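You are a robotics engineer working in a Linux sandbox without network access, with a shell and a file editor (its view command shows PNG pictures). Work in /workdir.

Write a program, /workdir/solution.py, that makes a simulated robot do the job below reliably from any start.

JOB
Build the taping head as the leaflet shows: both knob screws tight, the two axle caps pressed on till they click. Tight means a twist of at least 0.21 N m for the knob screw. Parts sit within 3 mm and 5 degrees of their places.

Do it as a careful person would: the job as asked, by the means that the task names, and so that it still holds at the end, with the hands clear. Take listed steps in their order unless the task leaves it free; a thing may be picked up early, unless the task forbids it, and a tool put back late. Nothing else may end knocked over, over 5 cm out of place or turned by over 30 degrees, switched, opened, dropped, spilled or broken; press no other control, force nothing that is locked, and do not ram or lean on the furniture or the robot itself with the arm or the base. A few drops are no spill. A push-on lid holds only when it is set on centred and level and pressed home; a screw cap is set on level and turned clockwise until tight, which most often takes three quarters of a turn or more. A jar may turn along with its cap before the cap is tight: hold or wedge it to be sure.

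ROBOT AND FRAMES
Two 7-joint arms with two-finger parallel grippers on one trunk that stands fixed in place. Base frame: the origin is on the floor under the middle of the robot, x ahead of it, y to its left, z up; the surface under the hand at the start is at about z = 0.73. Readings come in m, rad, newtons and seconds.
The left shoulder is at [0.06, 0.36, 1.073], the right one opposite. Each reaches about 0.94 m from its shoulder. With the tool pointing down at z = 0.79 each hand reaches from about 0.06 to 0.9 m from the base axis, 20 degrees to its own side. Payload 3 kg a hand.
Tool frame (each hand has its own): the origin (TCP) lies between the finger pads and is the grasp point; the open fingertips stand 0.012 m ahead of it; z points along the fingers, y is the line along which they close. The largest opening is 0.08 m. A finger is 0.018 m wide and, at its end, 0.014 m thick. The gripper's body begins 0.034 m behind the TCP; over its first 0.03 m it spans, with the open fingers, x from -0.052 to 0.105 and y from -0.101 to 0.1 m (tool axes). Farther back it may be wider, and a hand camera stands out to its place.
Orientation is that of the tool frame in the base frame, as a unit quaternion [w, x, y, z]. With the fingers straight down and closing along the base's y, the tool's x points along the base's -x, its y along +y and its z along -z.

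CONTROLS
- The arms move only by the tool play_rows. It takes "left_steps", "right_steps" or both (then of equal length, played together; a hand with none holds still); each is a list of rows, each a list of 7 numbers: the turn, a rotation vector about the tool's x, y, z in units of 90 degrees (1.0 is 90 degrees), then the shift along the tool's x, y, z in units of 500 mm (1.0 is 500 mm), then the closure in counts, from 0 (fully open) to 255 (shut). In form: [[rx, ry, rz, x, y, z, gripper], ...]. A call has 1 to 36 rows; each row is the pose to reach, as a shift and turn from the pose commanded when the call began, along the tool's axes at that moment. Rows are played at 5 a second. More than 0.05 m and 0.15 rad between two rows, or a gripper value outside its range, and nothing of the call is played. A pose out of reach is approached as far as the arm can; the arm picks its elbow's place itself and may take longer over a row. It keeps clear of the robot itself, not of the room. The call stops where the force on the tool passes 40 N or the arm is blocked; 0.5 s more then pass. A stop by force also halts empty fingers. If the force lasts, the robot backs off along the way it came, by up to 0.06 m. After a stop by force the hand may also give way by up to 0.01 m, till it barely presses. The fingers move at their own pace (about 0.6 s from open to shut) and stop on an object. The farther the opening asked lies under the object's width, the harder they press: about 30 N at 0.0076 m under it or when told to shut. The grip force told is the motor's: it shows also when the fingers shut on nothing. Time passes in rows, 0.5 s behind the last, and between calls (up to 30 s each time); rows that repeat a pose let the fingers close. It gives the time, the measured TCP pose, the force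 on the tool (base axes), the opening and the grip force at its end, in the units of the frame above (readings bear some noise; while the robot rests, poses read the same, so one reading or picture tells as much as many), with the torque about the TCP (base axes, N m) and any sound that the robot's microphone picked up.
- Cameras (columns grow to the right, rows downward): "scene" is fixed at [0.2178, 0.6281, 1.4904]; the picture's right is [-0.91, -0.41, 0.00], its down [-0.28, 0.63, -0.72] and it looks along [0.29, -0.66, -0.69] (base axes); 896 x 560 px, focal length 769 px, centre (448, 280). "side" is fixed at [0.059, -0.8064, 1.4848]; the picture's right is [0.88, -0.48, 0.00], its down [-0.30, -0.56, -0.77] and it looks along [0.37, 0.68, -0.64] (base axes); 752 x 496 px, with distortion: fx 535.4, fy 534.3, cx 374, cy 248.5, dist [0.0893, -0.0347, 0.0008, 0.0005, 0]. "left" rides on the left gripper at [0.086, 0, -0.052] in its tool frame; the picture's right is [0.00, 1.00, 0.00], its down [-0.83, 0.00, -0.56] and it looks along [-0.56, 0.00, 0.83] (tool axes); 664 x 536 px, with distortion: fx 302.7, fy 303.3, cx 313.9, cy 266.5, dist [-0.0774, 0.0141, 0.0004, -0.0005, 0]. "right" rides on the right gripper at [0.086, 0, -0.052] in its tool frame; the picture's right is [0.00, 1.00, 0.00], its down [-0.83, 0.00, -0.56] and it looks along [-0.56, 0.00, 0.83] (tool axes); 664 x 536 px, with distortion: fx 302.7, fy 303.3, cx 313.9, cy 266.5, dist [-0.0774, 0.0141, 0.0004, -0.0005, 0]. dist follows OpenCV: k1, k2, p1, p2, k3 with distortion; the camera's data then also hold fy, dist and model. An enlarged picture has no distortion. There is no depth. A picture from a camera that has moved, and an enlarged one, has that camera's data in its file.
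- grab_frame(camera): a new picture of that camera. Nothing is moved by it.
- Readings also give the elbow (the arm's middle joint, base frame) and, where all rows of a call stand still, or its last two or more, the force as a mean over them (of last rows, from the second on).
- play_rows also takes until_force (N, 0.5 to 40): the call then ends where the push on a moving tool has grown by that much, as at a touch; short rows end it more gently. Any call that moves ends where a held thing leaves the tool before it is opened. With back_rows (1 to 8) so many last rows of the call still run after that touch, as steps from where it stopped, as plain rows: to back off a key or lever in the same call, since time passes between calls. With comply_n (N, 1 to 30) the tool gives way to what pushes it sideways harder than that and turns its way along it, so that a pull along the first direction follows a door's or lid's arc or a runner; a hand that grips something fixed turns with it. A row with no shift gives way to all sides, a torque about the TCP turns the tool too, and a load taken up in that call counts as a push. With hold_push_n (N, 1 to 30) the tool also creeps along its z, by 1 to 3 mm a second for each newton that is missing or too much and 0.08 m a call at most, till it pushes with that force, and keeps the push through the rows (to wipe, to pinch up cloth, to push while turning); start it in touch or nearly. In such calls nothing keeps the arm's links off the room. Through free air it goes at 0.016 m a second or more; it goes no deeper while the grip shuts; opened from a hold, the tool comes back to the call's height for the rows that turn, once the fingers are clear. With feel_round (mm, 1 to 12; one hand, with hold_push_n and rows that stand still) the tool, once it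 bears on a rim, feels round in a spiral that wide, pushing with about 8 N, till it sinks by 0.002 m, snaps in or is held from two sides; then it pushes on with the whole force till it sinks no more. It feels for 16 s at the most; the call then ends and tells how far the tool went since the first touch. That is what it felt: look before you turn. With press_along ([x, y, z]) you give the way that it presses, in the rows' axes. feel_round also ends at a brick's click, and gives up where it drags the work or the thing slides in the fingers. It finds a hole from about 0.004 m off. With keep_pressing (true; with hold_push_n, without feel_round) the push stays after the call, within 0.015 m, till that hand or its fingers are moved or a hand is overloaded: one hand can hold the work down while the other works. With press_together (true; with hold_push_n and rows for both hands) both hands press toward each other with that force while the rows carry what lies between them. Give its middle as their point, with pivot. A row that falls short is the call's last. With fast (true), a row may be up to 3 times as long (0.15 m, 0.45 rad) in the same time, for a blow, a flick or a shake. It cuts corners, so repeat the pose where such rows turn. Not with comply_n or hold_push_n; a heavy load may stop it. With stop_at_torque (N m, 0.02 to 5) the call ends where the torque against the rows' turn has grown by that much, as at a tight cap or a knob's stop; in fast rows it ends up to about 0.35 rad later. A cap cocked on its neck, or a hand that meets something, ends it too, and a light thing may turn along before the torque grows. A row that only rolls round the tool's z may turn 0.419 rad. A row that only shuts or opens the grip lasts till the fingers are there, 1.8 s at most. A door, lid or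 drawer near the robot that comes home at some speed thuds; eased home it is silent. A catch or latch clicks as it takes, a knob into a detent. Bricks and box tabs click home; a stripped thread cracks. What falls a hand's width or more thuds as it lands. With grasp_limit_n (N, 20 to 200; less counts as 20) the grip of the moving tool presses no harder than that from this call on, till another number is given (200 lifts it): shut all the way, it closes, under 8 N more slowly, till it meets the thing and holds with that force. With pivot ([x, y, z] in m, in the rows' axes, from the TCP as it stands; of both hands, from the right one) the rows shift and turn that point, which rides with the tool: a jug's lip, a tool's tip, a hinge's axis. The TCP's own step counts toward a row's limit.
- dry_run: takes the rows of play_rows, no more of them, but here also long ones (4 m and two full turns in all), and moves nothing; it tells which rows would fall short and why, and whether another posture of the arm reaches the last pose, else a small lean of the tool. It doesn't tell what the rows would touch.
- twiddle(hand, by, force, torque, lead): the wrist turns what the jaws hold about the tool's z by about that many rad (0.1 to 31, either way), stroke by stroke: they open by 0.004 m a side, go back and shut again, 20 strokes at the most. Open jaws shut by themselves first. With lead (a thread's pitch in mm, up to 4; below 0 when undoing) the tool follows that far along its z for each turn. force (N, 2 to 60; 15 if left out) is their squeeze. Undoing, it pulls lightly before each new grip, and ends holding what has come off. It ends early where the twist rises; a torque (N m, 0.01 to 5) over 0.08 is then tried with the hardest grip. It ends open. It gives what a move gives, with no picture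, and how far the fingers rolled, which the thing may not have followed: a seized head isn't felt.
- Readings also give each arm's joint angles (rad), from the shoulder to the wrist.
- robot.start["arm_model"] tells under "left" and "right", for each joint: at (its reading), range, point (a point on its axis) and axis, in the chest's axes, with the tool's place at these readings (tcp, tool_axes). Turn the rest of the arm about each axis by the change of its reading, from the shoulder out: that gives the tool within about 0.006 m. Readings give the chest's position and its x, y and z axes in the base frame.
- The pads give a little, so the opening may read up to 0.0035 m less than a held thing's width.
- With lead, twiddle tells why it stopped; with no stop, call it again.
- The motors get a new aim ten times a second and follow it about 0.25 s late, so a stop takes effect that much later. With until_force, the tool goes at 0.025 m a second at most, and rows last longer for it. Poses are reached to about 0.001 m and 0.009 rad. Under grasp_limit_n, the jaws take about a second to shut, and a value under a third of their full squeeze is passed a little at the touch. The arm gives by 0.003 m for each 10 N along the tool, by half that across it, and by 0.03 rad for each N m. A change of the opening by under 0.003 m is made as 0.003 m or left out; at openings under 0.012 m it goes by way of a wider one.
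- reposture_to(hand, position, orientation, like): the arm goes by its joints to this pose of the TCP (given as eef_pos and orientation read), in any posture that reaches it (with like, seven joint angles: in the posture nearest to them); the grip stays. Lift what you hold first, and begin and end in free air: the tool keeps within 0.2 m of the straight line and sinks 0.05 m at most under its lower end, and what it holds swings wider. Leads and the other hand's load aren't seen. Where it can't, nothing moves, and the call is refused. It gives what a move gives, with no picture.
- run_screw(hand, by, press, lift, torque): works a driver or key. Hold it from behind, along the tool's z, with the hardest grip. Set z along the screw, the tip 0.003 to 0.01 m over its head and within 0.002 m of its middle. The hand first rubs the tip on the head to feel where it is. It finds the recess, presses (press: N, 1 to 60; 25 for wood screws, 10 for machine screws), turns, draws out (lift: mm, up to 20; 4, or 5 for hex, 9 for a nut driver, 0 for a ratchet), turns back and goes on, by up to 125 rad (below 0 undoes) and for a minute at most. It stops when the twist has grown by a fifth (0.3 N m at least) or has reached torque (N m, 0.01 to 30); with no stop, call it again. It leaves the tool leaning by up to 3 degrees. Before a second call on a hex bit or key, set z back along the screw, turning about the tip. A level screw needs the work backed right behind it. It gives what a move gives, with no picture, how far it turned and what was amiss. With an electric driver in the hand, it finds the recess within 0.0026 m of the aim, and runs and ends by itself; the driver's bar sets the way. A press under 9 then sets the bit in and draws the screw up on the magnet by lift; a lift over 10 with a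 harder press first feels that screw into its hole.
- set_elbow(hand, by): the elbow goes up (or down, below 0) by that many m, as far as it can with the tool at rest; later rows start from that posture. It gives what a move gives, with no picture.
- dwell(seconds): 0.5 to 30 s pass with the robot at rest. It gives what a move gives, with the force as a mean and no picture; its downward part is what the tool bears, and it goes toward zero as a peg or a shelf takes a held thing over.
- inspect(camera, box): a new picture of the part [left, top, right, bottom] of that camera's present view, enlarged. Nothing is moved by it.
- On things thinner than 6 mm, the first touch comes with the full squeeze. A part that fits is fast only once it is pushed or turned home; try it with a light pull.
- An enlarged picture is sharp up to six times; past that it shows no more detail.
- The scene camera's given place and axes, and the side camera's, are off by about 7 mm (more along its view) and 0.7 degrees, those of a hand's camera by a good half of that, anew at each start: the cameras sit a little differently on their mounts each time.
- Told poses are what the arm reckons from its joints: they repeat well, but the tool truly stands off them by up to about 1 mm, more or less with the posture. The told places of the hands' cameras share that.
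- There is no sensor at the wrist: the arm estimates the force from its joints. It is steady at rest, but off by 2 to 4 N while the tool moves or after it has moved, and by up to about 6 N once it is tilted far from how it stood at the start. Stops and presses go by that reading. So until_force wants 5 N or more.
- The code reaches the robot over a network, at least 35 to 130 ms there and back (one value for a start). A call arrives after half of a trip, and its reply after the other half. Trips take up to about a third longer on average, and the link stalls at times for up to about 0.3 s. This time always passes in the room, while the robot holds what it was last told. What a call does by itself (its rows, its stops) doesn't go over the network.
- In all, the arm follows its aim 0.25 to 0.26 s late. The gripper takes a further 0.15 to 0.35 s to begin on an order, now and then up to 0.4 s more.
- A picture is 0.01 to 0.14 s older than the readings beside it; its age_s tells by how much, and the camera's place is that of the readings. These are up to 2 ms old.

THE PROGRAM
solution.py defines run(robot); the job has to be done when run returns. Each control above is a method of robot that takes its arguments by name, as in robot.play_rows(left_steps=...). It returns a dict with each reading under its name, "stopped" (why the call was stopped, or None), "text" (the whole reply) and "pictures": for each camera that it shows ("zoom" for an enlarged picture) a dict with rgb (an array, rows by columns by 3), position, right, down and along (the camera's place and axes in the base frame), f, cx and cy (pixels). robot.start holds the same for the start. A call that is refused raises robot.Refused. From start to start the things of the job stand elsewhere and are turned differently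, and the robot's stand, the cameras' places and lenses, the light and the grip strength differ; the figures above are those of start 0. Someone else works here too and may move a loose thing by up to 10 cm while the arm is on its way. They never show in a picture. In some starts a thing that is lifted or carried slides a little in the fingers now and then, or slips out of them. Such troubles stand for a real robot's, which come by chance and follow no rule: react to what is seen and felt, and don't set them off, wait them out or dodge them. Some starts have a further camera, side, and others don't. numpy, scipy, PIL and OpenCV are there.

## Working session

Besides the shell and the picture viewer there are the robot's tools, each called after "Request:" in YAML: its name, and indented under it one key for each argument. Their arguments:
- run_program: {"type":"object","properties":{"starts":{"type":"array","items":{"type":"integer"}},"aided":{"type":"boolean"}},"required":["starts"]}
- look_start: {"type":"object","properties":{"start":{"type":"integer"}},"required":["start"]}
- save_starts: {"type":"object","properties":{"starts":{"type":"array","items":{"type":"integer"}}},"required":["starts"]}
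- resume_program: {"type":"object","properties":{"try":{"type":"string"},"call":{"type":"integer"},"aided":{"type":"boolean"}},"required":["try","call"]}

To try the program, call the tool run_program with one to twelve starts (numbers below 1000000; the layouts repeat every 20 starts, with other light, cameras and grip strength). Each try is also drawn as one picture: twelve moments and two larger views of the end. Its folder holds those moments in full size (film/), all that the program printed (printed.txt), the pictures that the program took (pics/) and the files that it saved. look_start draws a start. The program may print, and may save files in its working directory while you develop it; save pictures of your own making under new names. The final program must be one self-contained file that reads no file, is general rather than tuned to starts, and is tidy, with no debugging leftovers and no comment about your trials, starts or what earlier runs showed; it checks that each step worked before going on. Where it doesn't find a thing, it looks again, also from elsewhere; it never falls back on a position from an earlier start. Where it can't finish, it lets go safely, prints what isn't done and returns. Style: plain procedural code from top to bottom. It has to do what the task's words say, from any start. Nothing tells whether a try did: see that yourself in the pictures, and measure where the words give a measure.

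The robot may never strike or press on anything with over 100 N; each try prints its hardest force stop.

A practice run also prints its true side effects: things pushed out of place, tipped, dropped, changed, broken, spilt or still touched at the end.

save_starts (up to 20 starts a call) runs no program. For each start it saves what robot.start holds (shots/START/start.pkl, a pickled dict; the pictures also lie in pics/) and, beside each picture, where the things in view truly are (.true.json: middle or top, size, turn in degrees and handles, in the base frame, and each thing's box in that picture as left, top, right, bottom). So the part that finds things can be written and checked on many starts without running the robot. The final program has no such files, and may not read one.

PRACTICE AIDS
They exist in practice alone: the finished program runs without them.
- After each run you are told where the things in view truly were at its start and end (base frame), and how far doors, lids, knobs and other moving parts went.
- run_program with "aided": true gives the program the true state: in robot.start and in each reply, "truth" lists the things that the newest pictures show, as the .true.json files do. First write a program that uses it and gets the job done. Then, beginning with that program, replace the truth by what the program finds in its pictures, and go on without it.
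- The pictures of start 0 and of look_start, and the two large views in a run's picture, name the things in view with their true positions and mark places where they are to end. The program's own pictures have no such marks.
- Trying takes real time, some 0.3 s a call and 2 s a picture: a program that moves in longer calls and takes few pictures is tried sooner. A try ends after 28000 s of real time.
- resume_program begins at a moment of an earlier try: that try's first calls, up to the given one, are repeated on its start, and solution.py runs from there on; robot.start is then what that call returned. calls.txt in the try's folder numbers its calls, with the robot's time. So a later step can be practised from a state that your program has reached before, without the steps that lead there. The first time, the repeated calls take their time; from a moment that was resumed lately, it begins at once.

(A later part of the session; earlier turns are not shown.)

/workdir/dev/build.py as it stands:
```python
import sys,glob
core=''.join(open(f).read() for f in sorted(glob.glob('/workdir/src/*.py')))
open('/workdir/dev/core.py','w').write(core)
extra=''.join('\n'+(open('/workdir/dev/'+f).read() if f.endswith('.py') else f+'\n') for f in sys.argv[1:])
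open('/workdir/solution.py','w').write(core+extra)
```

```bash
cd /workdir && cat src/40_plan.py src/50_search.py
```

```text
# ---------------------------------------------------------------- planning

# How each kind is held: the point that the pads' ends close on, and the height
# on it that the fingertips have to stay above.
HOLDS = {"guide": ((0, 0, 51), 0), "wiper": ((0, 0, 51), 0), "press": ((0, 0, 44), 0), "sleeve": ((0, 0, 53), 0),
         "chute": ((0, 1.5, 51), 0), "plate": ((0, -2, 15), 8), "lower bush": ((0, 0, 12), 6.5),
         "upper bush": ((0, 0, 16), 10.5), "screw": ((0, 0, 27), 16), "cap": ((0, 0, 8), 2.5)}
JAW_PLAY = 0.012
ROUND = set(HOLDS) - {"chute", "plate"}
# The tilts, and heights over the table, at which a fallen thing may be let go to settle nearer to upright.
TIPPED = {"cap": [(25, 0), (105, 0), (105, 8)], "screw": [(65.5, 0), (100, 0), (100, 8)],
          "lower bush": [(50, 0), (50, 6), (118.5, 0), (125, 8)], "upper bush": [(100, 12)]}
SPINS = np.array([pose(rotation=turn("z", a * DEG)) for a in range(0, 360, 10)])


def opening_for(kind, grip):
    """How far the jaws open to pass round a thing."""
    points = carry(inv(grip), MODELS[kind]["skin"])
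    in_the_way = (np.abs(points[:, 0]) < 0.011) & (points[:, 2] < 0.012) & (np.abs(points[:, 1]) < 0.034)
    return 2 * np.abs(points[in_the_way, 1]).max() + JAW_PLAY


def grips_for(kind, T, askew=False):
    """Tool poses, in a thing's frame, by which it can be taken as it stands or lies."""
    point, floor = HOLDS[kind]
    depths, rocked = [0.006], np.eye(3)
    if upright(T):
        T, yaw, level = np.eye(4), 0.0, floor * MM
        turns = list(itertools.product((0,) if kind in ROUND else (0, 180), (0, 10, -10, 20, -20, 30, -30, 45, -45)))
        depths += [0.015] * (point[2] > 40)
    else:
        inverted = lean(T) < 20 * DEG
        yaw = heading(T[:3, 1]) - np.pi / 2 if inverted else heading(T[:3, 2])
        level = max(TABLE_Z, carry(T, MODELS[kind]["skin"])[:, 2].min()) + 2 * MM
        turns = list(itertools.product((0, 180), (-45, -35, -25, -15, 0, 15, 25, 35, 45)))
        if askew and not inverted:
            turns += itertools.product([a for a in range(0, 360, 15) if a % 180], (0, -20, 20, 40))
        if kind == "chute" and not inverted:
            rocked = Rotation.from_rotvec(-wrap(4 * heading(T[2])) / 4 * T[:3, 2]).as_matrix()
        elif kind == "lower bush":
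            point = (0, 0, 3)
        elif kind == "upper bush" and inverted:
            point, level = (0, 0, 6), level + 4.5 * MM
    tools = [pose(carry(T, np.array(point) * MM), rocked @ pointing(yaw + a * DEG, tilt * DEG)) @ pose([0, 0, -depth])
             for a, tilt in turns for depth in depths if not tilt or depth == depths[0]]
    return [inv(T) @ aloft(tool, hand_boxes(0)[:1], level) for tool in tools]


def room_cost(tool, boxes, points):
    """What it costs to have the hand here: nothing in the clear, endless where it would touch."""
    points = points[norm(points[:, :2] - carry(tool, [0, 0, -0.14])[:2]) < 0.13 + 0.15 * np.sin(lean(tool))]
    room = min(clearance(raised(tool, 0.004), boxes[:6], points), clearance(tool, boxes[6:], points))
    return 0.012 / room - 0.6 if room > 0.003 else np.inf


def arm_cost(hand, tools):
    """What each of these tool poses costs the arm: little when easy, endless when out of its range."""
    roll = np.abs(yaw_of(hand, tools) - mid_yaw(hand, tools[:, :3, 3]))
    strain = np.maximum(0, (roll / DEG - 90) / 60)
    for height in (tools[:, 2, 3], np.maximum(tools[:, 2, 3], CLEAR_Z + 0.03)):
        wrist = np.c_[tools[:, :2, 3], height] - 0.207 * tools[:, :3, 2] - SHOULDER[hand]
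        axial = (wrist * tools[:, :3, 2]).sum(1)
        span = np.hypot(axial, np.sqrt(norm(wrist) ** 2 - axial ** 2) - 0.088)
        folded = np.interp(span, (0.11, 0.2, 0.24, 0.3), (1.11, 1.0, 0.35, 0))
        strain = np.max([strain, folded, (span - 0.62) / 0.085], axis=0)
    crowding = np.maximum(0, 0.38 - norm(tools[:, :2, 3] - SHOULDER[OTHER[hand]][:2])) / 0.06
    cost = 2 * strain ** 2 + crowding ** 2 + 0.1 * roll + (lean(tools) / (30 * DEG)) ** 2
    for T in (T for whose, T in MISSES if whose == hand):
        apart = [norm(tools[:, :2, 3] - T[:2, 3]) / 0.03, norm(tools[:, :3, 2] - T[:3, 2]) / 0.2,
                 norm(tools[:, :3, 1] - T[:3, 1]) / 0.7]
        cost += 3 * np.exp(-np.square(apart).sum(0))
    return np.where(strain < 1.1, cost, np.inf)


def rated(kind, poses, grip, points):
    """For each hand, the poses of a thing at which this grip keeps off the points, the cheapest first."""
    poses = np.array(poses)
    if kind in ROUND and lean(poses[0]) < 20 * DEG:
        poses = (poses[:, None] @ SPINS).reshape(-1, 4, 4)
    boxes, tools = hand_boxes(opening_for(kind, grip)), poses @ grip
    shallow = norm(grip[:3, 3] - np.array(HOLDS[kind][0]) * MM) > 0.014
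    flaw = 0.7 * shallow + 6 * abs(grip[2, 1]) * (kind in ROUND)
    costs = np.array([arm_cost(hand, tools) + flaw for hand in HANDS])
    costs[:, (tools[:, 2, 2] > -np.cos(67 * DEG)) | (lowest(tools, boxes[:6]) < TABLE_Z + MM)
          | (lowest(tools, boxes[6:]) < TABLE_Z + 0.006)] = np.inf
    for i in np.nonzero(costs.min(0) < np.inf)[0]:
        costs[:, i] += room_cost(tools[i], boxes, points)
    return {hand: [(cost[i], poses[i]) for i in np.argsort(cost) if cost[i] < np.inf]
            for hand, cost in zip(HANDS, costs)}


def options(kind, starts, goals, others, straight=False):
    """Ways to take a thing from a start to a goal, as (hand, grip, rated starts, rated goals)."""
    ways, points = [], obstacles(others)
    for grip in grips_for(kind, starts[0], askew=abs(tilt_of(goals[0]) - tilt_of(starts[0])) < 10):
        if straight and lean(grip) > DEG:
            continue
        if len(starts) > len(goals) and not any(rated(kind, goals, grip, points).values()):
            continue
        takes = rated(kind, starts, grip, points)
        if any(takes.values()):
            puts = rated(kind, goals, grip, points)
            ways += [(hand, grip, takes[hand], puts[hand]) for hand in HANDS if takes[hand] and puts[hand]]
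    return ways


def unlike(choices):
    """The choices that differ clearly from the first."""
    first = choices[0][1]
    return [(cost, T) for cost, T in choices
            if norm(T[:3, 3] - first[:3, 3]) > 0.02 or norm(untwist(inv(first) @ T)[3:]) > 25 * DEG]


def visit(kind, T, grip):
    """The tool's way down to a thing at T and up again with it."""
    over = aloft(T @ grip, boxes_round(opening_for(kind, grip), kind, grip))
    return [over, T @ grip, over]


def aspects(thing):
    """A thing's pose, and the other way to read it if it lies and both its ends are alike."""
    if upright(thing["T"]) or MODELS[thing["kind"]]["height"] < 0.05:
        return [thing["T"]]
    centre = pose(carry(thing["T"], [0, 0, MODELS[thing["kind"]]["middle"][2]]))
    return [thing["T"], centre @ pose(rotation=turn("z", np.pi)) @ inv(centre) @ thing["T"]]


def choose(robot, candidates, goals, straight=False):
    """The easiest way within reach to take one of the things to a goal: thing, hand and tool pose."""
    ways = [(thing, *way) for thing in candidates if goals
            for way in options(thing["kind"], aspects(thing), goals, without(thing), straight)]
    for _ in range(60):
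        ways = [way for way in ways if way[3] and way[4]]
        if not ways:
            break
        ways.sort(key=lambda w: w[3][0][0] + w[4][0][0] + 0.3 * is_parked(w[1]))
        thing, hand, grip, takes, puts = ways[0]
        make_room(robot, hand)
        fetch, bring = (visit(thing["kind"], choices[0][1], grip) for choices in (takes, puts))
        if not in_reach(robot, hand, fetch):
            takes[:] = unlike(takes)
        elif not in_reach(robot, hand, fetch + bring):
            puts[:] = unlike(puts)
        else:
            thing["T"] = takes[0][1]
            return thing, hand, thing["T"] @ grip
    return None


def as_it_rests(thing):
    """The tilt, of those at which its kind rests on the table, that is nearest to the thing's own."""
    return min((rest[0] for rest in RESTS[thing["kind"]]), key=lambda tilt: abs(tilt - tilt_of(thing["T"])))


def free_spots():
    """Roomy spots on the table, some for each hand and some for both."""
    grid = np.array(list(itertools.product(*(np.arange(a, b, 0.02) for a, b in TABLE["area"].T))))
    room = cKDTree(obstacles(THINGS)[::3, :2]).query(grid)[0]
    grid, room = grid[room > 0.045], room[room > 0.045]
    awkward = [np.maximum(0, np.abs(norm(grid - SHOULDER[hand][:2]) - 0.52) - 0.08) for hand in HANDS]
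    spots = []
    for effort in (*awkward, np.maximum(*awkward)):
        wanted = len(spots) + 3
        for spot in grid[np.argsort(effort - np.minimum(room, 0.2))]:
            if len(spots) < wanted and all(norm(spot - other) > 0.08 for other in spots):
                spots.append(spot)
    return spots


def free_places(thing, tilt):
    """Poses in which a thing may be put down on the table with this tilt."""
    kind = thing["kind"]
    spin = -heading(-thing["T"][2]) / DEG if kind == "chute" and tilt else 0
    yaws = [0] if kind in ROUND and abs(tilt - 90) > 70 else range(0, 360, 30)
    bounds = np.array([[MODELS[kind]["skin"].min(0), MODELS[kind]["skin"].max(0)]])
    points = obstacles(without(thing))
    poses = [resting(kind, tilt, spot, yaw * DEG, spin) for spot in free_spots() for yaw in yaws]
    return [T for T in poses if clearance(T, bounds, points) > 0.015]


def stopovers(thing, tilt, goals):
    """Free places from which a thing is easily taken on to a goal."""
    places = free_places(thing, tilt)
    ways = options(thing["kind"], places, goals, without(thing)) if places and goals else []
    if not ways:
        return []
    totals, poses = map(np.array, zip(*((cost + puts[0][0], T) for _, _, takes, puts in ways for cost, T in takes)))
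    alike = slice(2 if thing["kind"] in ROUND else 0, 4)
    easy = poses[totals < totals.min() + 1.5][:, :, alike]
    return [place for place in places if np.abs(easy - place[:, alike]).max((1, 2)).min() < 1e-6]


def stages(thing, goals):
    """Places that bring a part nearer to its goal, the best first, each with the thing that they lie on."""
    kind, tilt = thing["kind"], tilt_of(thing["T"])
    stands = block_holes() if kind == "screw" else stopovers(thing, 0, goals)
    yield stands, things("block")[0] if kind == "screw" else None
    if upright(thing["T"]):
        return
    yield stopovers(thing, tilt, stands), None
    for lesser, height in TIPPED.get(kind, ()):
        if lesser < tilt - 10:
            tipped = [raised(T, height * MM) for T in free_places(thing, lesser)]
            yield tipped, None
            yield stopovers(thing, tilt, tipped[::2]), None


def is_on_frame(thing):
    return (np.abs(carry(inv(head()["T"]), middle(thing))[:2]) < [0.125, 0.075]).all()


def next_move(robot, kind, seat):
    """What to do next to get a part of this kind on its seat.

    That is the move itself where it can be made. Else the part is stood up or
    taken to a better place first, or freed from the pins or from a neighbour.
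    Gives thing, hand, tool pose, the goals and the thing that they lie on.
    """
    goals = [head()["T"] @ seat]
    parts = sorted(things(kind), key=lambda thing: tilt_of(thing["T"]))
    plan = choose(robot, [thing for thing in parts if kind != "screw" or upright(thing["T"])], goals, kind == "screw")
    if plan:
        return *plan, goals, head()
    for thing in parts:
        for places, host in stages(thing, goals):
            plan = choose(robot, [thing], places)
            if plan:
                return *plan, places, host
    strays = [thing for thing in parts if is_on_frame(thing)]
    if strays and tip_frame(robot):
        look_for(robot, strays)
        return next_move(robot, kind, seat)
    for thing in parts:
        for blocker in blockers(thing):
            places = free_places(blocker, as_it_rests(blocker))
            places = [T for T in places if norm(T[:2, 3] - thing["T"][:2, 3]) > 0.14]
            plan = choose(robot, [blocker], places)
            if plan:
                return *plan, places, None
    raise Trouble(f"no way was found to take the {NAMES[kind]} to its place")


def cost_to_take(thing, points):
    takes = (rated(thing["kind"], [thing["T"]], grip, points) for grip in grips_for(thing["kind"], thing["T"], True))
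    return min((choices[0][0] for take in takes for choices in take.values() if choices), default=np.inf)


def blockers(thing):
    """The loose neighbours of a thing, first those without which it could be taken."""
    def distance(neighbour):
        return norm(skin_of(neighbour)[:, :2] - middle(thing)[:2]).min()

    near = [other for other in without(thing) if other["kind"] in HOLDS and distance(other) < 0.11
            and not (other["kind"] == "screw" and upright(other["T"]))]
    return sorted(near, key=lambda other: (cost_to_take(thing, obstacles(without(thing, other))), distance(other)))


# --------------------------------------------------------------- searching

KIT = {"block": 1, "plate": 1, "press": 1, "wiper": 1, "chute": 1, "sleeve": 2, "guide": 3,
       "upper bush": 1, "lower bush": 1, "screw": 2, "cap": 2}
LOOKOUTS = [(0.44, 0.40), (0.66, 0.38), (0.66, 0.12), (0.42, 0.10)]
LOOKOUT_Z = TABLE_Z + 0.295


def measure_thing(view, thing, reach=4):
    """Measures a thing that stands or lies about where it was. Tells whether it is there."""
    kind, others = thing["kind"], without(thing)
    fair, good = (0.55, 0.7) if kind in ("head", "plate", "block") else (0.7, 0.82)
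    rocking = 4 if lean(thing["T"]) > 2 * DEG else 0.1
    freedom = (5, 5, 2, 0.2, 0.2, 3) if kind == "head" else (5, 5, 0.5, rocking, rocking, 8)
    T, share = fit(kind, thing["T"], [view], freedom, reach, others)
    if share < good:
        starts = [pose([x, y, 0]) @ thing["T"] for x, y in itertools.product((0, -0.005, 0.005), repeat=2)]
        beside, better = clearest(fit(kind, start, [view], freedom, 3, others) for start in starts)
        if better >= good:
            T, share = beside, better
    if share >= fair:
        thing["T"] = T
    return share >= fair


def is_there(robot, hand, thing, reach=4):
    return measure_thing(look(robot, hand, skin_of(thing)), thing, reach)


def measure_grip(robot, hand):
    """Sees whether the held thing has slid or turned in the fingers, and by how much."""
    arm = ARMS[hand]
    thing = arm["held"]
    kind, T, axes = thing["kind"], thing["T"], arm["tool"][:3, :3]
    views = [look(robot, hand, skin_of(thing))]
    T, share = fit(kind, T, views, (0.3, 0.3, 0.3, 0.2, 0.2, 0.2), 1, (), axes)
    if share < 0.9:
        starts = [raised(T, -drop) for drop in (0, 0.005, 0.01, 0.015)]
        for freedom in ((1, 0.3, 4, 0.3, 0.5, 0.3), (3, 0.5, 4, 1, 8, 1)):
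            moved, better = clearest(fit(kind, start, views, freedom, 3, (), axes) for start in starts)
            if better > max(0.6, share + 0.08):
                T, share = moved, better
    if share > 0.6:
        arm["grip"] = inv(T) @ arm["tool"]
        follow()


def gone(views, spot, least):
    """The things round a spot that should show in the views and have less support; nudged ones are noted anew."""
    lost = []
    for thing in without(*things("easel"), *things("block")):
        points, others = skin_of(thing), without(thing)
        if thing.get("sure") or norm(points[:, :2] - spot[:2]).min() > 0.22:
            continue
        seeing = [view for view in views if covered(points, view, others).mean() < 0.4]
        if not seeing:
            continue
        T, share = fit(thing["kind"], thing["T"], seeing, (3, 3, 0.5, 0.1, 0.1, 3), 3, others)
        if share < least:
            lost.append(thing)
        elif share > 0.65 and norm((T - thing["T"])[:3, 3]) > 0.003:
            thing["T"] = T
    return lost


def survey(robot, yaw=0.0):
    """Pictures of the whole table from both hands."""
    views = []
    for hand in HANDS:
        make_room(robot, hand)
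        for x, y in LOOKOUTS:
            lookout = pose([x, SIDE[hand] * y - 0.04, 1.0], pointing(SIDE[hand] * yaw, 15 * DEG))
            if travel(robot, hand, aloft(lookout, boxes_of(hand), LOOKOUT_Z)):
                views.append(look(robot, hand))
    return views


def free_hand(point):
    """The empty hand that is best placed to look at a point."""
    empty = [hand for hand in HANDS if not ARMS[hand]["held"]]
    return min(empty, key=lambda hand: norm(point - SHOULDER[hand]) + 0.15 * is_parked(hand))


def views_round(robot, hand, point, turns, points=None):
    """Pictures from over a point, with the hand turned and tilted in these ways."""
    make_room(robot, hand)
    out = (point - SHOULDER[hand])[:2]
    over = np.r_[SHOULDER[hand][:2] + unit(out) * np.clip(norm(out), 0.33, 0.68), TABLE_Z + 0.25]
    boxes, solids = boxes_of(hand), obstacles(things("easel"))
    for yaw, tilt in turns:
        T = pose(over, pointing(mid_yaw(hand, over) + SIDE[hand] * yaw * DEG, tilt * DEG))
        if clearance(T, boxes, solids) < 0.02:
            T = aloft(T, boxes, LOOKOUT_Z)
        if travel(robot, hand, T):
            yield look(robot, hand, points)


def confirmed(robot, candidates, count, certain):
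    """Up to so many of the candidates; those that score less than certain are looked at closely first."""
    chosen, doubts = [], 0
    for thing in candidates:
        if len(chosen) == count or doubts == count + 5:
            break
        if any(norm(middle(thing) - middle(other)) < 0.015 for other in without(*things("head")) + chosen):
            continue
        if thing["score"] < certain:
            doubts += 1
            spot = middle(thing)
            views = views_round(robot, free_hand(spot), spot, [(0, 0), (90, 0)], skin_of(thing))
            if not any(measure_thing(view, thing, 5) for view in views):
                continue
        chosen.append(thing)
    return chosen


def look_for(robot, lost):
    """Finds things again, and any that they have knocked: first round where they were, then all over the table."""
    spot = middle(lost[0])
    area = np.array([spot[:2] - 0.24, spot[:2] + 0.24])
    THINGS[:] = without(*lost)
    views = list(views_round(robot, free_hand(spot), spot, [(100, 5), (0, 5), (-100, 5)]))
    lost = lost + gone(views, spot, 0.5)
    THINGS[:] = without(*lost)
    for yaw in (0, -50 * DEG, 40 * DEG, None):
        for thing in list(lost) if views else []:
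            for found in confirmed(robot, find(thing["kind"], views, THINGS, area, True), 1, np.inf):
                thing.update(sure=norm(middle(found) - middle(thing)) < 0.005, T=found["T"])
                THINGS.append(thing)
                lost = [other for other in lost if other is not thing]
        if not lost:
            return
        if yaw and tip_frame(robot):
            views = []
        if yaw is not None:
            views, area = views + survey(robot, yaw), TABLE_AREA
    raise Trouble(f"the {NAMES[lost[0]['kind']]} was not found again")


def set_cameras(robot):
    """Calibrates both hand cameras on the bare frame."""
    turns = [(130, 0), (65, -12), (0, 15), (-60, 0), (-120, 0)]
    for hand in reversed(HANDS):
        for _ in range(3):
            views = list(views_round(robot, hand, middle(head()), turns, skin_of(head())))
            if calibrate(hand, head(), views) < 0.5 * MM:
                break
            ARMS[hand]["mount"] = CAMERA_ON_TOOL
            look_for(robot, [head()])
        else:
            raise Trouble("the cameras could not be calibrated")


def missing():
    return [kind for kind, count in {"head": 1, "easel": 1, **KIT}.items() if len(things(kind)) < count]


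def take_stock(robot):
    """Finds the frame, the easel and all the parts."""
    views = []
    for yaw in (0, -50 * DEG, 40 * DEG):
        views += survey(robot, yaw)
        if not things("easel"):
            THINGS.extend(find_easel(views))
        if not things("head"):
            THINGS.extend(find("head", views, THINGS)[:1])
            if not things("head"):
                continue
            set_cameras(robot)
        for kind, count in KIT.items():
            if len(things(kind)) < count:
                candidates = find(kind, views, THINGS, fallen=yaw != 0)
                THINGS.extend(confirmed(robot, candidates, count - len(things(kind)), 1.15))
        if not missing():
            easel = skin_of(things("easel")[0])
            near, far, centre = obstacles(THINGS)[:, 0].min() + 0.03, easel[:, 0].min(), easel[:, 1].mean()
            TABLE["area"] = np.array([[near, centre - 0.54], [far + 0.02, centre + 0.54]])
            return
    raise Trouble(f"the {NAMES[missing()[0]]} was not found")
```

```bash
cd /workdir && cat src/60_handle.py src/70_job.py; cat dev/w.py
```

```text
# ---------------------------------------------------------------- handling

def rise(robot, hand):
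    """Lifts the hand straight up; an arm too folded or too stretched for that takes it up at a slant."""
    start = ARMS[hand]["tool"]
    top = aloft(start, boxes_of(hand))
    if fell_short(play(robot, hand, between(start, top, 0.012), rest=3)) and off_by(hand, top) > 0.01:
        out = (start[:3, 3] - SHOULDER[hand]) * [1, 1, 0]
        move(robot, hand, pose(0.05 * np.sign(0.5 - norm(out)) * unit(out)) @ top, rest=3)


def let_go(robot, hand):
    """Opens the jaws and lifts the hand clear."""
    arm = ARMS[hand]
    opening = arm["opening"]
    if arm["held"]:
        opening = max(opening, opening_for(arm["held"]["kind"], arm["grip"]))
    arm["held"] = None
    set_jaws(robot, hand, opening)
    rise(robot, hand)


def holds(hand):
    """Whether the thing that was taken still keeps the jaws apart."""
    arm = ARMS[hand]
    return bool(arm["held"]) and arm["opening"] > 0.005


def grasp(robot, hand, thing, grip):
    """Lowers the open jaws round a thing and shuts them. Tells whether they hold it."""
    arm = ARMS[hand]
    move(robot, hand, aloft(thing["T"] @ grip, boxes_of(hand), skin_of(thing)[:, 2].max() + 0.006), rest=1)
    feel(robot, hand, thing["T"] @ grip, rest=1)
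    if off_by(hand, thing["T"] @ grip) > 0.003:
        return False
    grip = inv(thing["T"]) @ arm["tool"]
    set_jaws(robot, hand, 0)
    centre = carry(inv(grip), np.array(HOLDS[thing["kind"]][0]) * MM)
    arm["held"], arm["grip"] = thing, grip @ pose([0, centre[1], 0])
    excess = arm["opening"] + JAW_PLAY - opening_for(thing["kind"], arm["grip"])
    return holds(hand) and excess < 0.007 and (excess > -0.007 or not upright(thing["T"]))


def take(robot, hand, thing, grip):
    """Takes a thing by the planned grip and lifts it. Tells whether it is in the hand."""
    set_jaws(robot, hand, opening_for(thing["kind"], grip))
    if not travel(robot, hand, aloft(thing["T"] @ grip, boxes_of(hand))):
        return False
    lost = gone([look(robot, hand)], middle(thing), 0.25)
    if not lost and is_there(robot, hand, thing):
        over = aloft(thing["T"] @ grip, boxes_of(hand), skin_of(thing)[:, 2].max() + 0.01)
        stopped = move(robot, hand, over, rest=3)["stopped"]
        if not stopped and is_there(robot, hand, thing, 2) and grasp(robot, hand, thing, grip):
            rise(robot, hand)
            if holds(hand):
                return True
        let_go(robot, hand)
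    look_for(robot, lost or [thing])
    if thing.get("sure"):
        MISSES.append((hand, thing["T"] @ grip))
    return False


def best_seat(robot, hand, base, seats):
    """The seat, turned as suits the arm, at which the held thing can be put down."""
    arm = ARMS[hand]
    make_room(robot, hand)
    points = obstacles(without(arm["held"]))
    choices = rated(arm["held"]["kind"], [base @ seat for seat in seats], arm["grip"], points)[hand] if seats else []
    for _ in range(12):
        if not choices:
            break
        if in_reach(robot, hand, visit(arm["held"]["kind"], choices[0][1], arm["grip"])):
            return inv(base) @ choices[0][1]
        choices = unlike(choices)
    return None


def sight(robot, hand, seat, grip):
    """Measures the head with the empty hand from where the plate, which hides it, is to be put on."""
    if travel(robot, hand, raised(head()["T"] @ seat @ grip, 0.07)) and is_there(robot, hand, head()):
        move(robot, hand, raised(head()["T"] @ seat @ grip, 0.05), rest=3)
        if is_there(robot, hand, head()):
            return True
    look_for(robot, [head()])
    return False


def line_up(robot, hand, host, seat):
    """Brings the held thing to just over its seat, measuring both on the way. Gives the goal, or None.

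    A host that does not show from here is looked at with the other hand, which then does for the next try.
    """
    arm, thing = ARMS[hand], ARMS[hand]["held"]
    goal = host["T"] @ seat if host else seat
    if not travel(robot, hand, aloft(goal @ arm["grip"], boxes_of(hand))):
        return None
    mouth = TABLE_Z + MM * {"head": PIN_TOP, "block": BLOCK_TOP, None: 6}[host and host["kind"]]
    just_seen = host and host.pop("sure", False)
    for margin in (0.009, 0.004):
        if not holds(hand):
            return None
        measure_grip(robot, hand)
        if host and thing["kind"] != "plate":
            if not is_there(robot, hand, host) and not just_seen:
                rise(robot, hand)
                look_for(robot, [host])
                return None
            goal = host["T"] @ seat
        lowest_point = carry(goal, MODELS[thing["kind"]]["skin"])[:, 2].min()
        over = goal @ pose((mouth + margin - lowest_point) * goal[2, :3]) @ arm["grip"]
        move(robot, hand, over, rest=3)
    return goal if holds(hand) and off_by(hand, over) < 0.004 else None


def relative(places, host):
    return [inv(host["T"]) @ place for place in places] if host else places


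def lower(robot, hand, goal, hole):
    """Lowers the held thing to the goal, feeling round for the hole if it meets a rim. Tells whether it is there."""
    arm, thing = ARMS[hand], ARMS[hand]["held"]
    feel(robot, hand, goal @ arm["grip"], rest=1)
    for attempt in range(3):
        short = thing["T"][2, 3] - goal[2, 3]
        if not hole or not holds(hand) or short < 0.003:
            break
        if attempt == 0:
            feel(robot, hand, raised(arm["tool"], -short), 12, rest=1)
        else:
            play(robot, hand, [arm["tool"]], rest=9, hold_push_n=12, feel_round=3,
                 press_along=(-UP @ arm["tool"][:3, :3]).tolist())
    return holds(hand) and thing["T"][2, 3] < goal[2, 3] + (0.003 if hole else 0.015)


def put(robot, hand, host, seats):
    """Brings the held thing to one of the seats, on the host or else on the table. Gives its pose, or None."""
    for _ in range(3):
        seat = best_seat(robot, hand, host["T"] if host else np.eye(4), seats) if holds(hand) else None
        if seat is None:
            break
        goal = line_up(robot, hand, host, seat)
        if goal is None:
            continue
        if lower(robot, hand, goal, bool(host)):
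            return goal
        if holds(hand):
            rise(robot, hand)
            if host and ARMS[hand]["held"]["kind"] == "plate":
                look_for(robot, [host])
    return None


def leave(robot, hand, place):
    """Lets the held thing go at its place, or after it has slipped out, and sees where it is."""
    thing = ARMS[hand]["held"]
    let_go(robot, hand)
    if place is not None:
        thing["T"] = place
    if place is None or not is_there(robot, hand, thing, 8):
        look_for(robot, [thing])


def set_aside(robot, hand):
    """Puts down what the hand holds, wherever there is room; if the arm can get nowhere, right where it is."""
    thing, place = ARMS[hand]["held"], None
    for block in things("block") if thing["kind"] == "screw" else []:
        place = put(robot, hand, block, relative(block_holes(), block))
    for tilt, *_ in sorted(RESTS[thing["kind"]], key=lambda rest: abs(rest[0] - tilt_of(thing["T"]))):
        if place is None and holds(hand):
            place = put(robot, hand, None, free_places(thing, tilt))
    if place is None and holds(hand):
        feel(robot, hand, raised(ARMS[hand]["tool"], TABLE_Z - skin_of(thing)[:, 2].min()))
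    leave(robot, hand, place)


def tip_frame(robot):
    """Tips the frame by a pin, to each side in turn, so that a part that has fallen in slides off the deck.

    Tells whether that could be tried.
    """
    if not things("head") or is_covered() or any(map(holds, HANDS)) or head().get("tips") == 6:
        return False
    head()["tips"] = head().get("tips", 0) + 1
    pin, side = (CHUTE_PINS[1], 1) if head()["tips"] % 2 else (GUIDE_PINS[1], -1)
    edge = head()["T"] @ pose([0, side * 0.063, 0.002])
    arc = np.array([edge @ pose(rotation=turn("x", -side * a * DEG)) @ inv(edge) for a in range(0, 28, 3)])
    ways = [arc @ head()["T"] @ pose(np.array([*pin, PIN_TOP - 2]) * MM, pointing(yaw * DEG)) for yaw in (90, -90)]
    points = obstacles(without(head()))
    ways = [way for way in ways if all(room_cost(tool, hand_boxes(0.02), points) < np.inf for tool in way)]
    for hand, way in sorted(itertools.product(HANDS, ways), key=lambda choice: arm_cost(*choice).max()):
        make_room(robot, hand)
        set_jaws(robot, hand, 0.02)
        if in_reach(robot, hand, [raised(way[0], 0.05), way[0], way[-1]]) and travel(robot, hand, raised(way[0], 0.05)):
            if not feel(robot, hand, way[0], rest=1)["stopped"]:
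                set_jaws(robot, hand, 0)
                play(robot, hand, list(way), rest=6)
                play(robot, hand, list(way[::-1]), rest=2)
                set_jaws(robot, hand, 0.02)
            rise(robot, hand)
            if not is_there(robot, hand, head(), 8):
                look_for(robot, [head()])
            break
    return True


# ----------------------------------------------------------------- the job

# The leaflet's steps: the part, its seat on the frame, and how far over that the hand stops.
STEPS = [("lower bush", (*PRESS_PIN, 12.7), 42), ("press", (*PRESS_PIN, 17.7), 1),
         ("upper bush", (*PRESS_PIN, 61.7), 3), *[("guide", (*pin, 12.7), 1) for pin in GUIDE_PINS],
         ("wiper", (*WIPER_PIN, 12.7), 1), ("chute", (-2, -46, 12.3), 1),
         *[("sleeve", (*post, 12.5), 1) for post in POSTS], ("plate", (0, 0, 80.3), 0.5),
         *[("screw", (*post, 73.4), 4) for post in POSTS],
         *[("cap", (*pin, 86), 4) for pin in (PRESS_PIN, WIPER_PIN)]]
TORQUE, LEAST_TORQUE, PITCH = 0.34, 0.25, 1.25


def tighten(robot, hand):
    """Turns the screw in until the twist has twice come up. Tells whether it did."""
    tight = 0
    for _ in range(8):
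        why = read_arms(robot.twiddle(hand=hand, by=2 if tight else 31, torque=TORQUE, lead=PITCH))["stopped"] or ""
        slipped = re.search(r"about ([0-9.]+) N m", why)
        tight += "torque asked for" in why or bool(slipped) and float(slipped[1]) > LEAST_TORQUE
        if tight == 2:
            return True
    return False


def click_on(robot, hand):
    """Presses the cap down. Tells whether it was heard to snap on."""
    feel(robot, hand, raised(ARMS[hand]["tool"], -0.014), 28)
    return any("snap" in sound or "click" in sound for sound in SOUNDS)


FASTENERS = {"screw": tighten, "cap": click_on}


def gap_over(robot, hand, thing, seat):
    """How far over its seat the picture shows the part, or None if it is not there."""
    thing["T"] = head()["T"] @ seat
    is_there(robot, hand, head())
    thing["T"] = place = head()["T"] @ seat
    heights = np.arange(0, (PIN_TOP + 4) * MM - seat[2, 3], 0.004)
    for some in (heights[:1], heights):
        view = look(robot, hand, np.vstack([skin_of(thing), skin_of(thing) + some[-1] * UP]))
        T, share = clearest(fit(thing["kind"], raised(place, height), [view], (0.7, 0.7, 3, 0.5, 0.5, 1), 2.5,
                                without(thing)) for height in some)
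        if share > (0.8 if some is not heights else 0.6):
            return T[2, 3] - place[2, 3]
    return None


def finish(robot, hand, thing, grip, seat, stop):
    """Fastens a part that has been lowered on to the head, lets go and checks it. Tells whether it is on."""
    kind = thing["kind"]
    seat = seat @ pose(rotation=turn("z", heading((inv(head()["T"]) @ thing["T"])[:, 0]) * (kind in ROUND)))
    fast = kind not in FASTENERS
    for attempt in range(3):
        if holds(hand) and kind in FASTENERS:
            fast = FASTENERS[kind](robot, hand) or (kind == "cap" and attempt > 0)
        let_go(robot, hand)
        gap = gap_over(robot, hand, thing, seat)
        if gap is None:
            return False
        if fast and gap < max(0.002, stop - 0.004):
            return True
        thing["T"] = head()["T"] @ raised(seat, gap)
        set_jaws(robot, hand, opening_for(kind, grip))
        if grasp(robot, hand, thing, grip) and kind not in FASTENERS:
            feel(robot, hand, head()["T"] @ raised(seat, stop) @ ARMS[hand]["grip"], 20)
    let_go(robot, hand)
    raise Trouble(f"the {NAMES[kind]} does not go home")


def fit_part(robot, kind, place, stop):
    """One step of the leaflet."""
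    seat = pose(np.array(place) * MM)
    for _ in range(10):
        thing, hand, tool, goals, host = next_move(robot, kind, raised(seat, stop * MM))
        grip, seats = inv(thing["T"]) @ tool, relative(goals, host)
        if kind == "plate" and host and not sight(robot, hand, seat, grip):
            continue
        if not take(robot, hand, thing, grip):
            continue
        SOUNDS.clear()
        place = put(robot, hand, host, seats)
        over_seat = host is head() and norm((inv(head()["T"] @ seat) @ thing["T"])[:2, 3]) < 0.01
        if place is None and holds(hand):
            set_aside(robot, hand)
        elif not over_seat:
            leave(robot, hand, place)
        elif finish(robot, hand, thing, grip, seat, stop * MM):
            MODELS["head"] = joined(MODELS["head"], MODELS[kind], seat[:3, 3])
            THINGS[:] = without(thing)
            for other in THINGS:
                other["sure"] = False
            return
        else:
            look_for(robot, [thing])
    raise Trouble(f"the {NAMES[kind]} could not be fitted")


def fetch_early(robot):
    """Moves away the small parts that would be shut in once the head has been built up."""
    built = MODELS["head"]
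    for kind, place, _ in STEPS:
        built = joined(built, MODELS[kind], np.array(place) * MM)
    points = np.vstack([carry(head()["T"], built["skin"]), obstacles(things("easel") + things("block"))])
    for thing in 2 * (things("cap") + things("screw")):
        if not (thing["kind"] == "screw" and upright(thing["T"])) and cost_to_take(thing, points) > 4:
            plan = choose(robot, [thing], free_places(thing, as_it_rests(thing)))
            if plan and take(robot, plan[1], thing, inv(thing["T"]) @ plan[2]):
                set_aside(robot, plan[1])


def withdraw(robot, hand):
    """Gets the hand empty and out of the way."""
    try:
        if holds(hand):
            set_aside(robot, hand)
        park(robot, hand)
    except (Trouble, robot.Refused) as trouble:
        print(f"The {hand} hand is not clear: {trouble}")


def run(robot):
    set_up(robot)
    done = 0
    try:
        take_stock(robot)
        fetch_early(robot)
        for step in STEPS:
            fit_part(robot, *step)
            done += 1
    except (Trouble, robot.Refused) as trouble:
        print(f"Stopped: {trouble}.")
        print("Not fitted:", ", ".join(NAMES[kind] for kind, _, _ in STEPS[done:]))
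    for hand in HANDS:
        withdraw(robot, hand)

# ---- development wrapper
import pickle, time, sys, functools, traceback, os
np.set_printoptions(precision=4, suppress=True, linewidth=200)
DEV = {"calls": 0, "t": 0, "depth": 0, "pics": 0, "truth": []}
RESUME = None
STOP_AFTER = None
MAX_CALLS = 900
KINDS = {'head frame':'head','spacer sleeve':'sleeve','guide roller':'guide','wiper roller':'wiper','press roller':'press','flanged bush':'bush','tape chute':'chute','cover plate':'plate','knob screw':'screw','axle cap':'cap'}
_print = print
_log = open("log.txt", "w")
def say(*a):
    _print(f"[{DEV['calls']} {DEV['t']:.0f}s]" + " " * DEV["depth"], *a, file=_log, flush=True)
class Proxy:
    def __init__(self, robot):
        self.r, self.start, self.Refused = robot, robot.start, robot.Refused
    def __getattr__(self, name):
        def call(**k):
            DEV["calls"] += 1
            if DEV["calls"] > MAX_CALLS: raise RuntimeError("too many calls")
            try: reply = getattr(self.r, name)(**k)
            except self.r.Refused as e:
                say("REFUSED", name, str(e)[:300]); raise
            DEV["t"] = reply.get("time", DEV["t"])
            if name in ("inspect", "grab_frame"): DEV["pic"] = list(reply["pictures"].values())[0]
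            if reply.get("truth"): DEV["truth"] = reply["truth"]
            lines = [l for l in reply["text"].split("\n") if l and not l.startswith(("stops so far", "left_", "right_", "chest", "time", "left joints", "right joints"))]
            h = k.get("hand") or ("left" if "left_steps" in k else "right")
            if name == "dry_run":
                if "every row is in reach" not in reply["text"]: say("dry", h, reply["text"][:160].replace("\n", " "))
            elif name not in ("inspect", "grab_frame") and (name != "play_rows" or reply["stopped"] or len(k) > 1 or "ound" in reply["text"] or "out of reach" in reply["text"] or "hear" in reply["text"]):
                say(name, {a: b for a, b in k.items() if not a.endswith("steps")}, "|", " / ".join(lines)[:600], "| F", reply[h + "_wrist_force"], "M", reply[h + "_moment"], "gap", reply[h + "_finger_gap"], "z", reply[h + "_eef_pos"][2])
            return reply
        return call
def brief(a):
    if isinstance(a, dict) and "kind" in a: return f"{a['kind']}@{middle(a).round(3)}"
    if isinstance(a, np.ndarray) and a.shape == (4, 4): return f"{a[:3,3].round(4)}y{heading(a[:2,1])/DEG-90:.0f}t{lean(a)/DEG:.1f}"
    if isinstance(a, (list, tuple)): return "(" + ", ".join(brief(x) for x in a[:5]) + ")"
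    if isinstance(a, dict): return "{}"
    if isinstance(a, Proxy): return ""
    return str(a)
def traced(name, enter=True):
    f = globals()[name]
    def g(*a, **k):
        if enter: say(">", name, *[brief(x) for x in a])
        DEV["depth"] += 1; t0 = time.process_time()
        try: r = f(*a, **k)
        finally: DEV["depth"] -= 1
        say("<", name, "=", brief(r), f"cpu{time.process_time()-t0:.1f}")
        return r
    globals()[name] = g
_fit = fit
def overlay(view, kind, T, others, name):
    im = np.clip(view["image"][:, :, ::-1], 0, 255).astype(np.uint8).copy()
    e = visible_edges(kind, T, view, others)
    for u, v in project(view, carry(T, e[:, :3])): cv2.circle(im, (int(u * 16), int(v * 16)), 14, (255, 0, 255), -1, cv2.LINE_AA, 4)
    cv2.imwrite(name, im, [cv2.IMWRITE_JPEG_QUALITY, 80])
    return len(e)
def fit(kind, start, views, freedom, reach, others=(), axes=np.eye(3)):
    T, share = _fit(kind, start, views, freedom, reach, others, axes)
    who = sys._getframe(1).f_code.co_name
    if who not in ("<genexpr>", "<listcomp>", "measure_grip", "calibrate", "find", "find_easel") and (who != "gone" or share < 0.55) or who == "<genexpr>" and sys._getframe(4).f_code.co_name == "gap_over" and start[2, 3] < sys._getframe(4).f_locals["place"][2, 3] + 1e-4:
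        m = MODELS[kind]["middle"]
        d = (carry(T, m) - carry(start, m)) @ axes / MM
        r = Rotation.from_matrix(axes.T @ T[:3, :3] @ start[:3, :3].T @ axes).as_rotvec() / DEG
        n = overlay(views[0], kind, T, others, f"o{DEV['calls']:04d}_{kind.replace(' ', '')}.jpg")
        say(f"fit {who.replace('<genexpr>', 'seated')} {kind} share {share:.2f} n{n} d{d.round(1)} r{r.round(1)}")
    return T, share
for _n in ("take", "put", "look_for", "set_aside", "leave", "take_stock", "tighten", "click_on", "tip_frame"): traced(_n)
for _n in ("next_move", "calibrate", "gap_over", "finish", "line_up", "grasp", "confirmed"): traced(_n, False)
DROPS = {}
_clearest = clearest
def clearest(fits):
    r = _clearest(fits)
    if sys._getframe(1).f_code.co_name == "measure_thing": say(f"  MULTI {r[1]:.2f} d{((r[0][:3,3]-sys._getframe(1).f_locals['thing']['T'][:3,3])/MM).round(1)}")
    return r
_measure_grip = measure_grip
def measure_grip(robot, hand):
    arm = ARMS[hand]; thing = arm["held"]; before = thing["T"]; m = MODELS[thing["kind"]]["middle"]
    _measure_grip(robot, hand)
    axes = arm["tool"][:3, :3]
    d = (carry(thing["T"], m) - carry(before, m)) @ axes / MM
    r = Rotation.from_matrix(axes.T @ thing["T"][:3, :3] @ before[:3, :3].T @ axes).as_rotvec() / DEG
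    near = [t for t in DEV["truth"] if norm(np.array(t["centre"]) - middle(thing)) < 0.03 and KINDS[t["name"]] in thing["kind"]]
    tr = f"TRUE d{((np.array(near[0]['centre']) - middle(thing)) @ axes / MM).round(1)} tilt {near[0]['tilt']} vs {tilt_of(thing['T']):.1f}" if near else ""
    share = support(thing["kind"], thing["T"], [DEV["view"]])
    n = overlay(DEV["view"], thing["kind"], thing["T"], (), f"o{DEV['calls']:04d}_{thing['kind'].replace(' ', '')}.jpg")
    say(f"fit grip {thing['kind']} share {share:.2f} n{n} d{d.round(1)} r{r.round(1)}", tr)
_look = look
def look(*a, **k):
    DEV["view"] = _look(*a, **k); return DEV["view"]
_take = take
def take(robot, hand, thing, grip):
    r = _take(robot, hand, thing, grip)
    drop = DROPS.pop(DEV.get("step"), None) if r else None
    if isinstance(drop, float):
        arm = ARMS[hand]; make_room(robot, hand)
        goal = head()["T"] @ pose(np.array(STEPS[DEV["step"]][1]) * MM)
        T = arm["tool"].copy(); T[:2, 3] += drop * (goal[:2, 3] - thing["T"][:2, 3])
        way = between(arm["tool"], T, 0.03); rows = rows_for(hand, way + [T] * 3)
        for row in rows[-5:]: row[6] = max(0, int(255 * (1 - (arm["opening"] + 0.02) / 0.08)))
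        read_arms(robot.play_rows(**{hand + "_steps": rows[-36:]})); arm["closure"] = rows[-1][6]
        say("FORCED DROP", thing["kind"]); let_go(robot, hand); look_for(robot, [thing]); return False
    if drop:
        arm = ARMS[hand]; tilt, height = drop
        T = arm["tool"] @ pose(rotation=turn("y", tilt * DEG))
        move(robot, hand, aloft(T, boxes_of(hand)))
        T = raised(T, TABLE_Z + height - lowest(T, boxes_of(hand)))
        feel(robot, hand, T)
        say("FORCED DROP", thing["kind"]); set_jaws(robot, hand, arm["opening"] + 0.02); let_go(robot, hand); look_for(robot, [thing]); return False
    return r
OFFSETS = {}
_line_up = line_up
def line_up(robot, hand, host, seat):
    goal = _line_up(robot, hand, host, seat)
    if goal is not None: say("residual", ((ARMS[hand]["held"]["T"][:3, 3] - goal[:3, 3]) / MM).round(1))
    o = OFFSETS.pop(DEV.get("step"), None) if goal is not None and host is head() else None
    if o:
        S = pose([o[0] * MM, o[1] * MM, 0]); move(robot, hand, S @ ARMS[hand]["tool"], rest=3); goal = S @ goal; say("OFFSET", o)
    return goal
_lower = lower
def lower(robot, hand, goal, hole):
    r = _lower(robot, hand, goal, hole); say("lowered", r, ((ARMS[hand]["held"]["T"][:3, 3] - goal[:3, 3]) / MM).round(1)); return r
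_travel = travel
def travel(robot, hand, target):
    r = _travel(robot, hand, target)
    if not r: say("travel FAILED", hand, brief(target), "at", brief(ARMS[hand]["tool"]))
    return r
_find = find
def find(kind, *a, **k):
    r = _find(kind, *a, **k)
    if DEV.get("step") is not None:
        pickle.dump((kind, [{q: v[q] for q in v if q != "hsv"} for v in a[0][:3]], a[1:], ARMS, MODELS["head"], DEV["truth"]), open(f"find{DEV['calls']}.pkl", "wb"))
    say("find", kind, [f"{middle(t).round(3)} {t['share']:.2f}/{t['score']:.2f} t{tilt_of(t['T']):.0f}" for t in r[:5]])
    if DEV.get("step") is not None: say("   truly", [(t["centre"], t["tilt"]) for t in DEV["truth"] if KINDS[t["name"]] in kind])
    return r
_fit_part = fit_part
def fit_part(robot, kind, place, drop):
    i = STEPS.index((kind, place, drop))
    if RESUME and i < RESUME[1]: return
    if STOP_AFTER is not None and i > STOP_AFTER: return
    pickle.dump((ARMS, THINGS, TABLE, MODELS["head"], DEV["calls"]), open(f"state{i}.pkl", "wb"))
    say(f"===== step {i} {kind}"); DEV["step"] = i
    try: _fit_part(robot, kind, place, drop)
    except Trouble:
        pickle.dump((ARMS, THINGS, TABLE, MODELS["head"], DEV["calls"]), open("state99.pkl", "wb")); raise
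_run, _set_up, _take_stock = run, set_up, take_stock
def set_up(robot):
    if not RESUME: return _set_up(robot)
    a, t, tb, MODELS["head"], DEV["calls"] = pickle.load(open(f"/workdir/runs/{RESUME[0]}/state{RESUME[1]}.pkl", "rb"))
    ARMS.update(a); THINGS[:] = t; TABLE.update(tb)
_fetch_early = fetch_early
def fetch_early(robot):
    if not RESUME: _fetch_early(robot)
def take_stock(robot):
    if not RESUME: _take_stock(robot)
def run(robot):
    try: _run(Proxy(robot))
    except Exception:
        say(traceback.format_exc()); _print(traceback.format_exc()[-700:])
    say("end")
DROPSETS = []
_su = set_up
def set_up(robot):
    if DROPSETS:
        DROPS.update(DROPSETS[int(sum(robot.start["left_joint angles"]) * 1000) % len(DROPSETS)]); say("DROPS", DROPS)
    _su(robot)
```

```bash
cd /workdir/dev && python build.py w.py 'MAX_CALLS=1500; DROPSETS=[{0:0.8,4:0.7,7:(50,0.05),13:0.8},{2:0.8,6:0.6,8:0.8,11:0.7},{1:0.7,5:0.85,7:0.7,12:0.85,14:0.5},{3:0.9,9:0.7,10:0.7}]' && tail -3 ../solution.py
```

```text
    _su(robot)

MAX_CALLS=1500; DROPSETS=[{0:0.8,4:0.7,7:(50,0.05),13:0.8},{2:0.8,6:0.6,8:0.8,11:0.7},{1:0.7,5:0.85,7:0.7,12:0.85,14:0.5},{3:0.9,9:0.7,10:0.7}]
```

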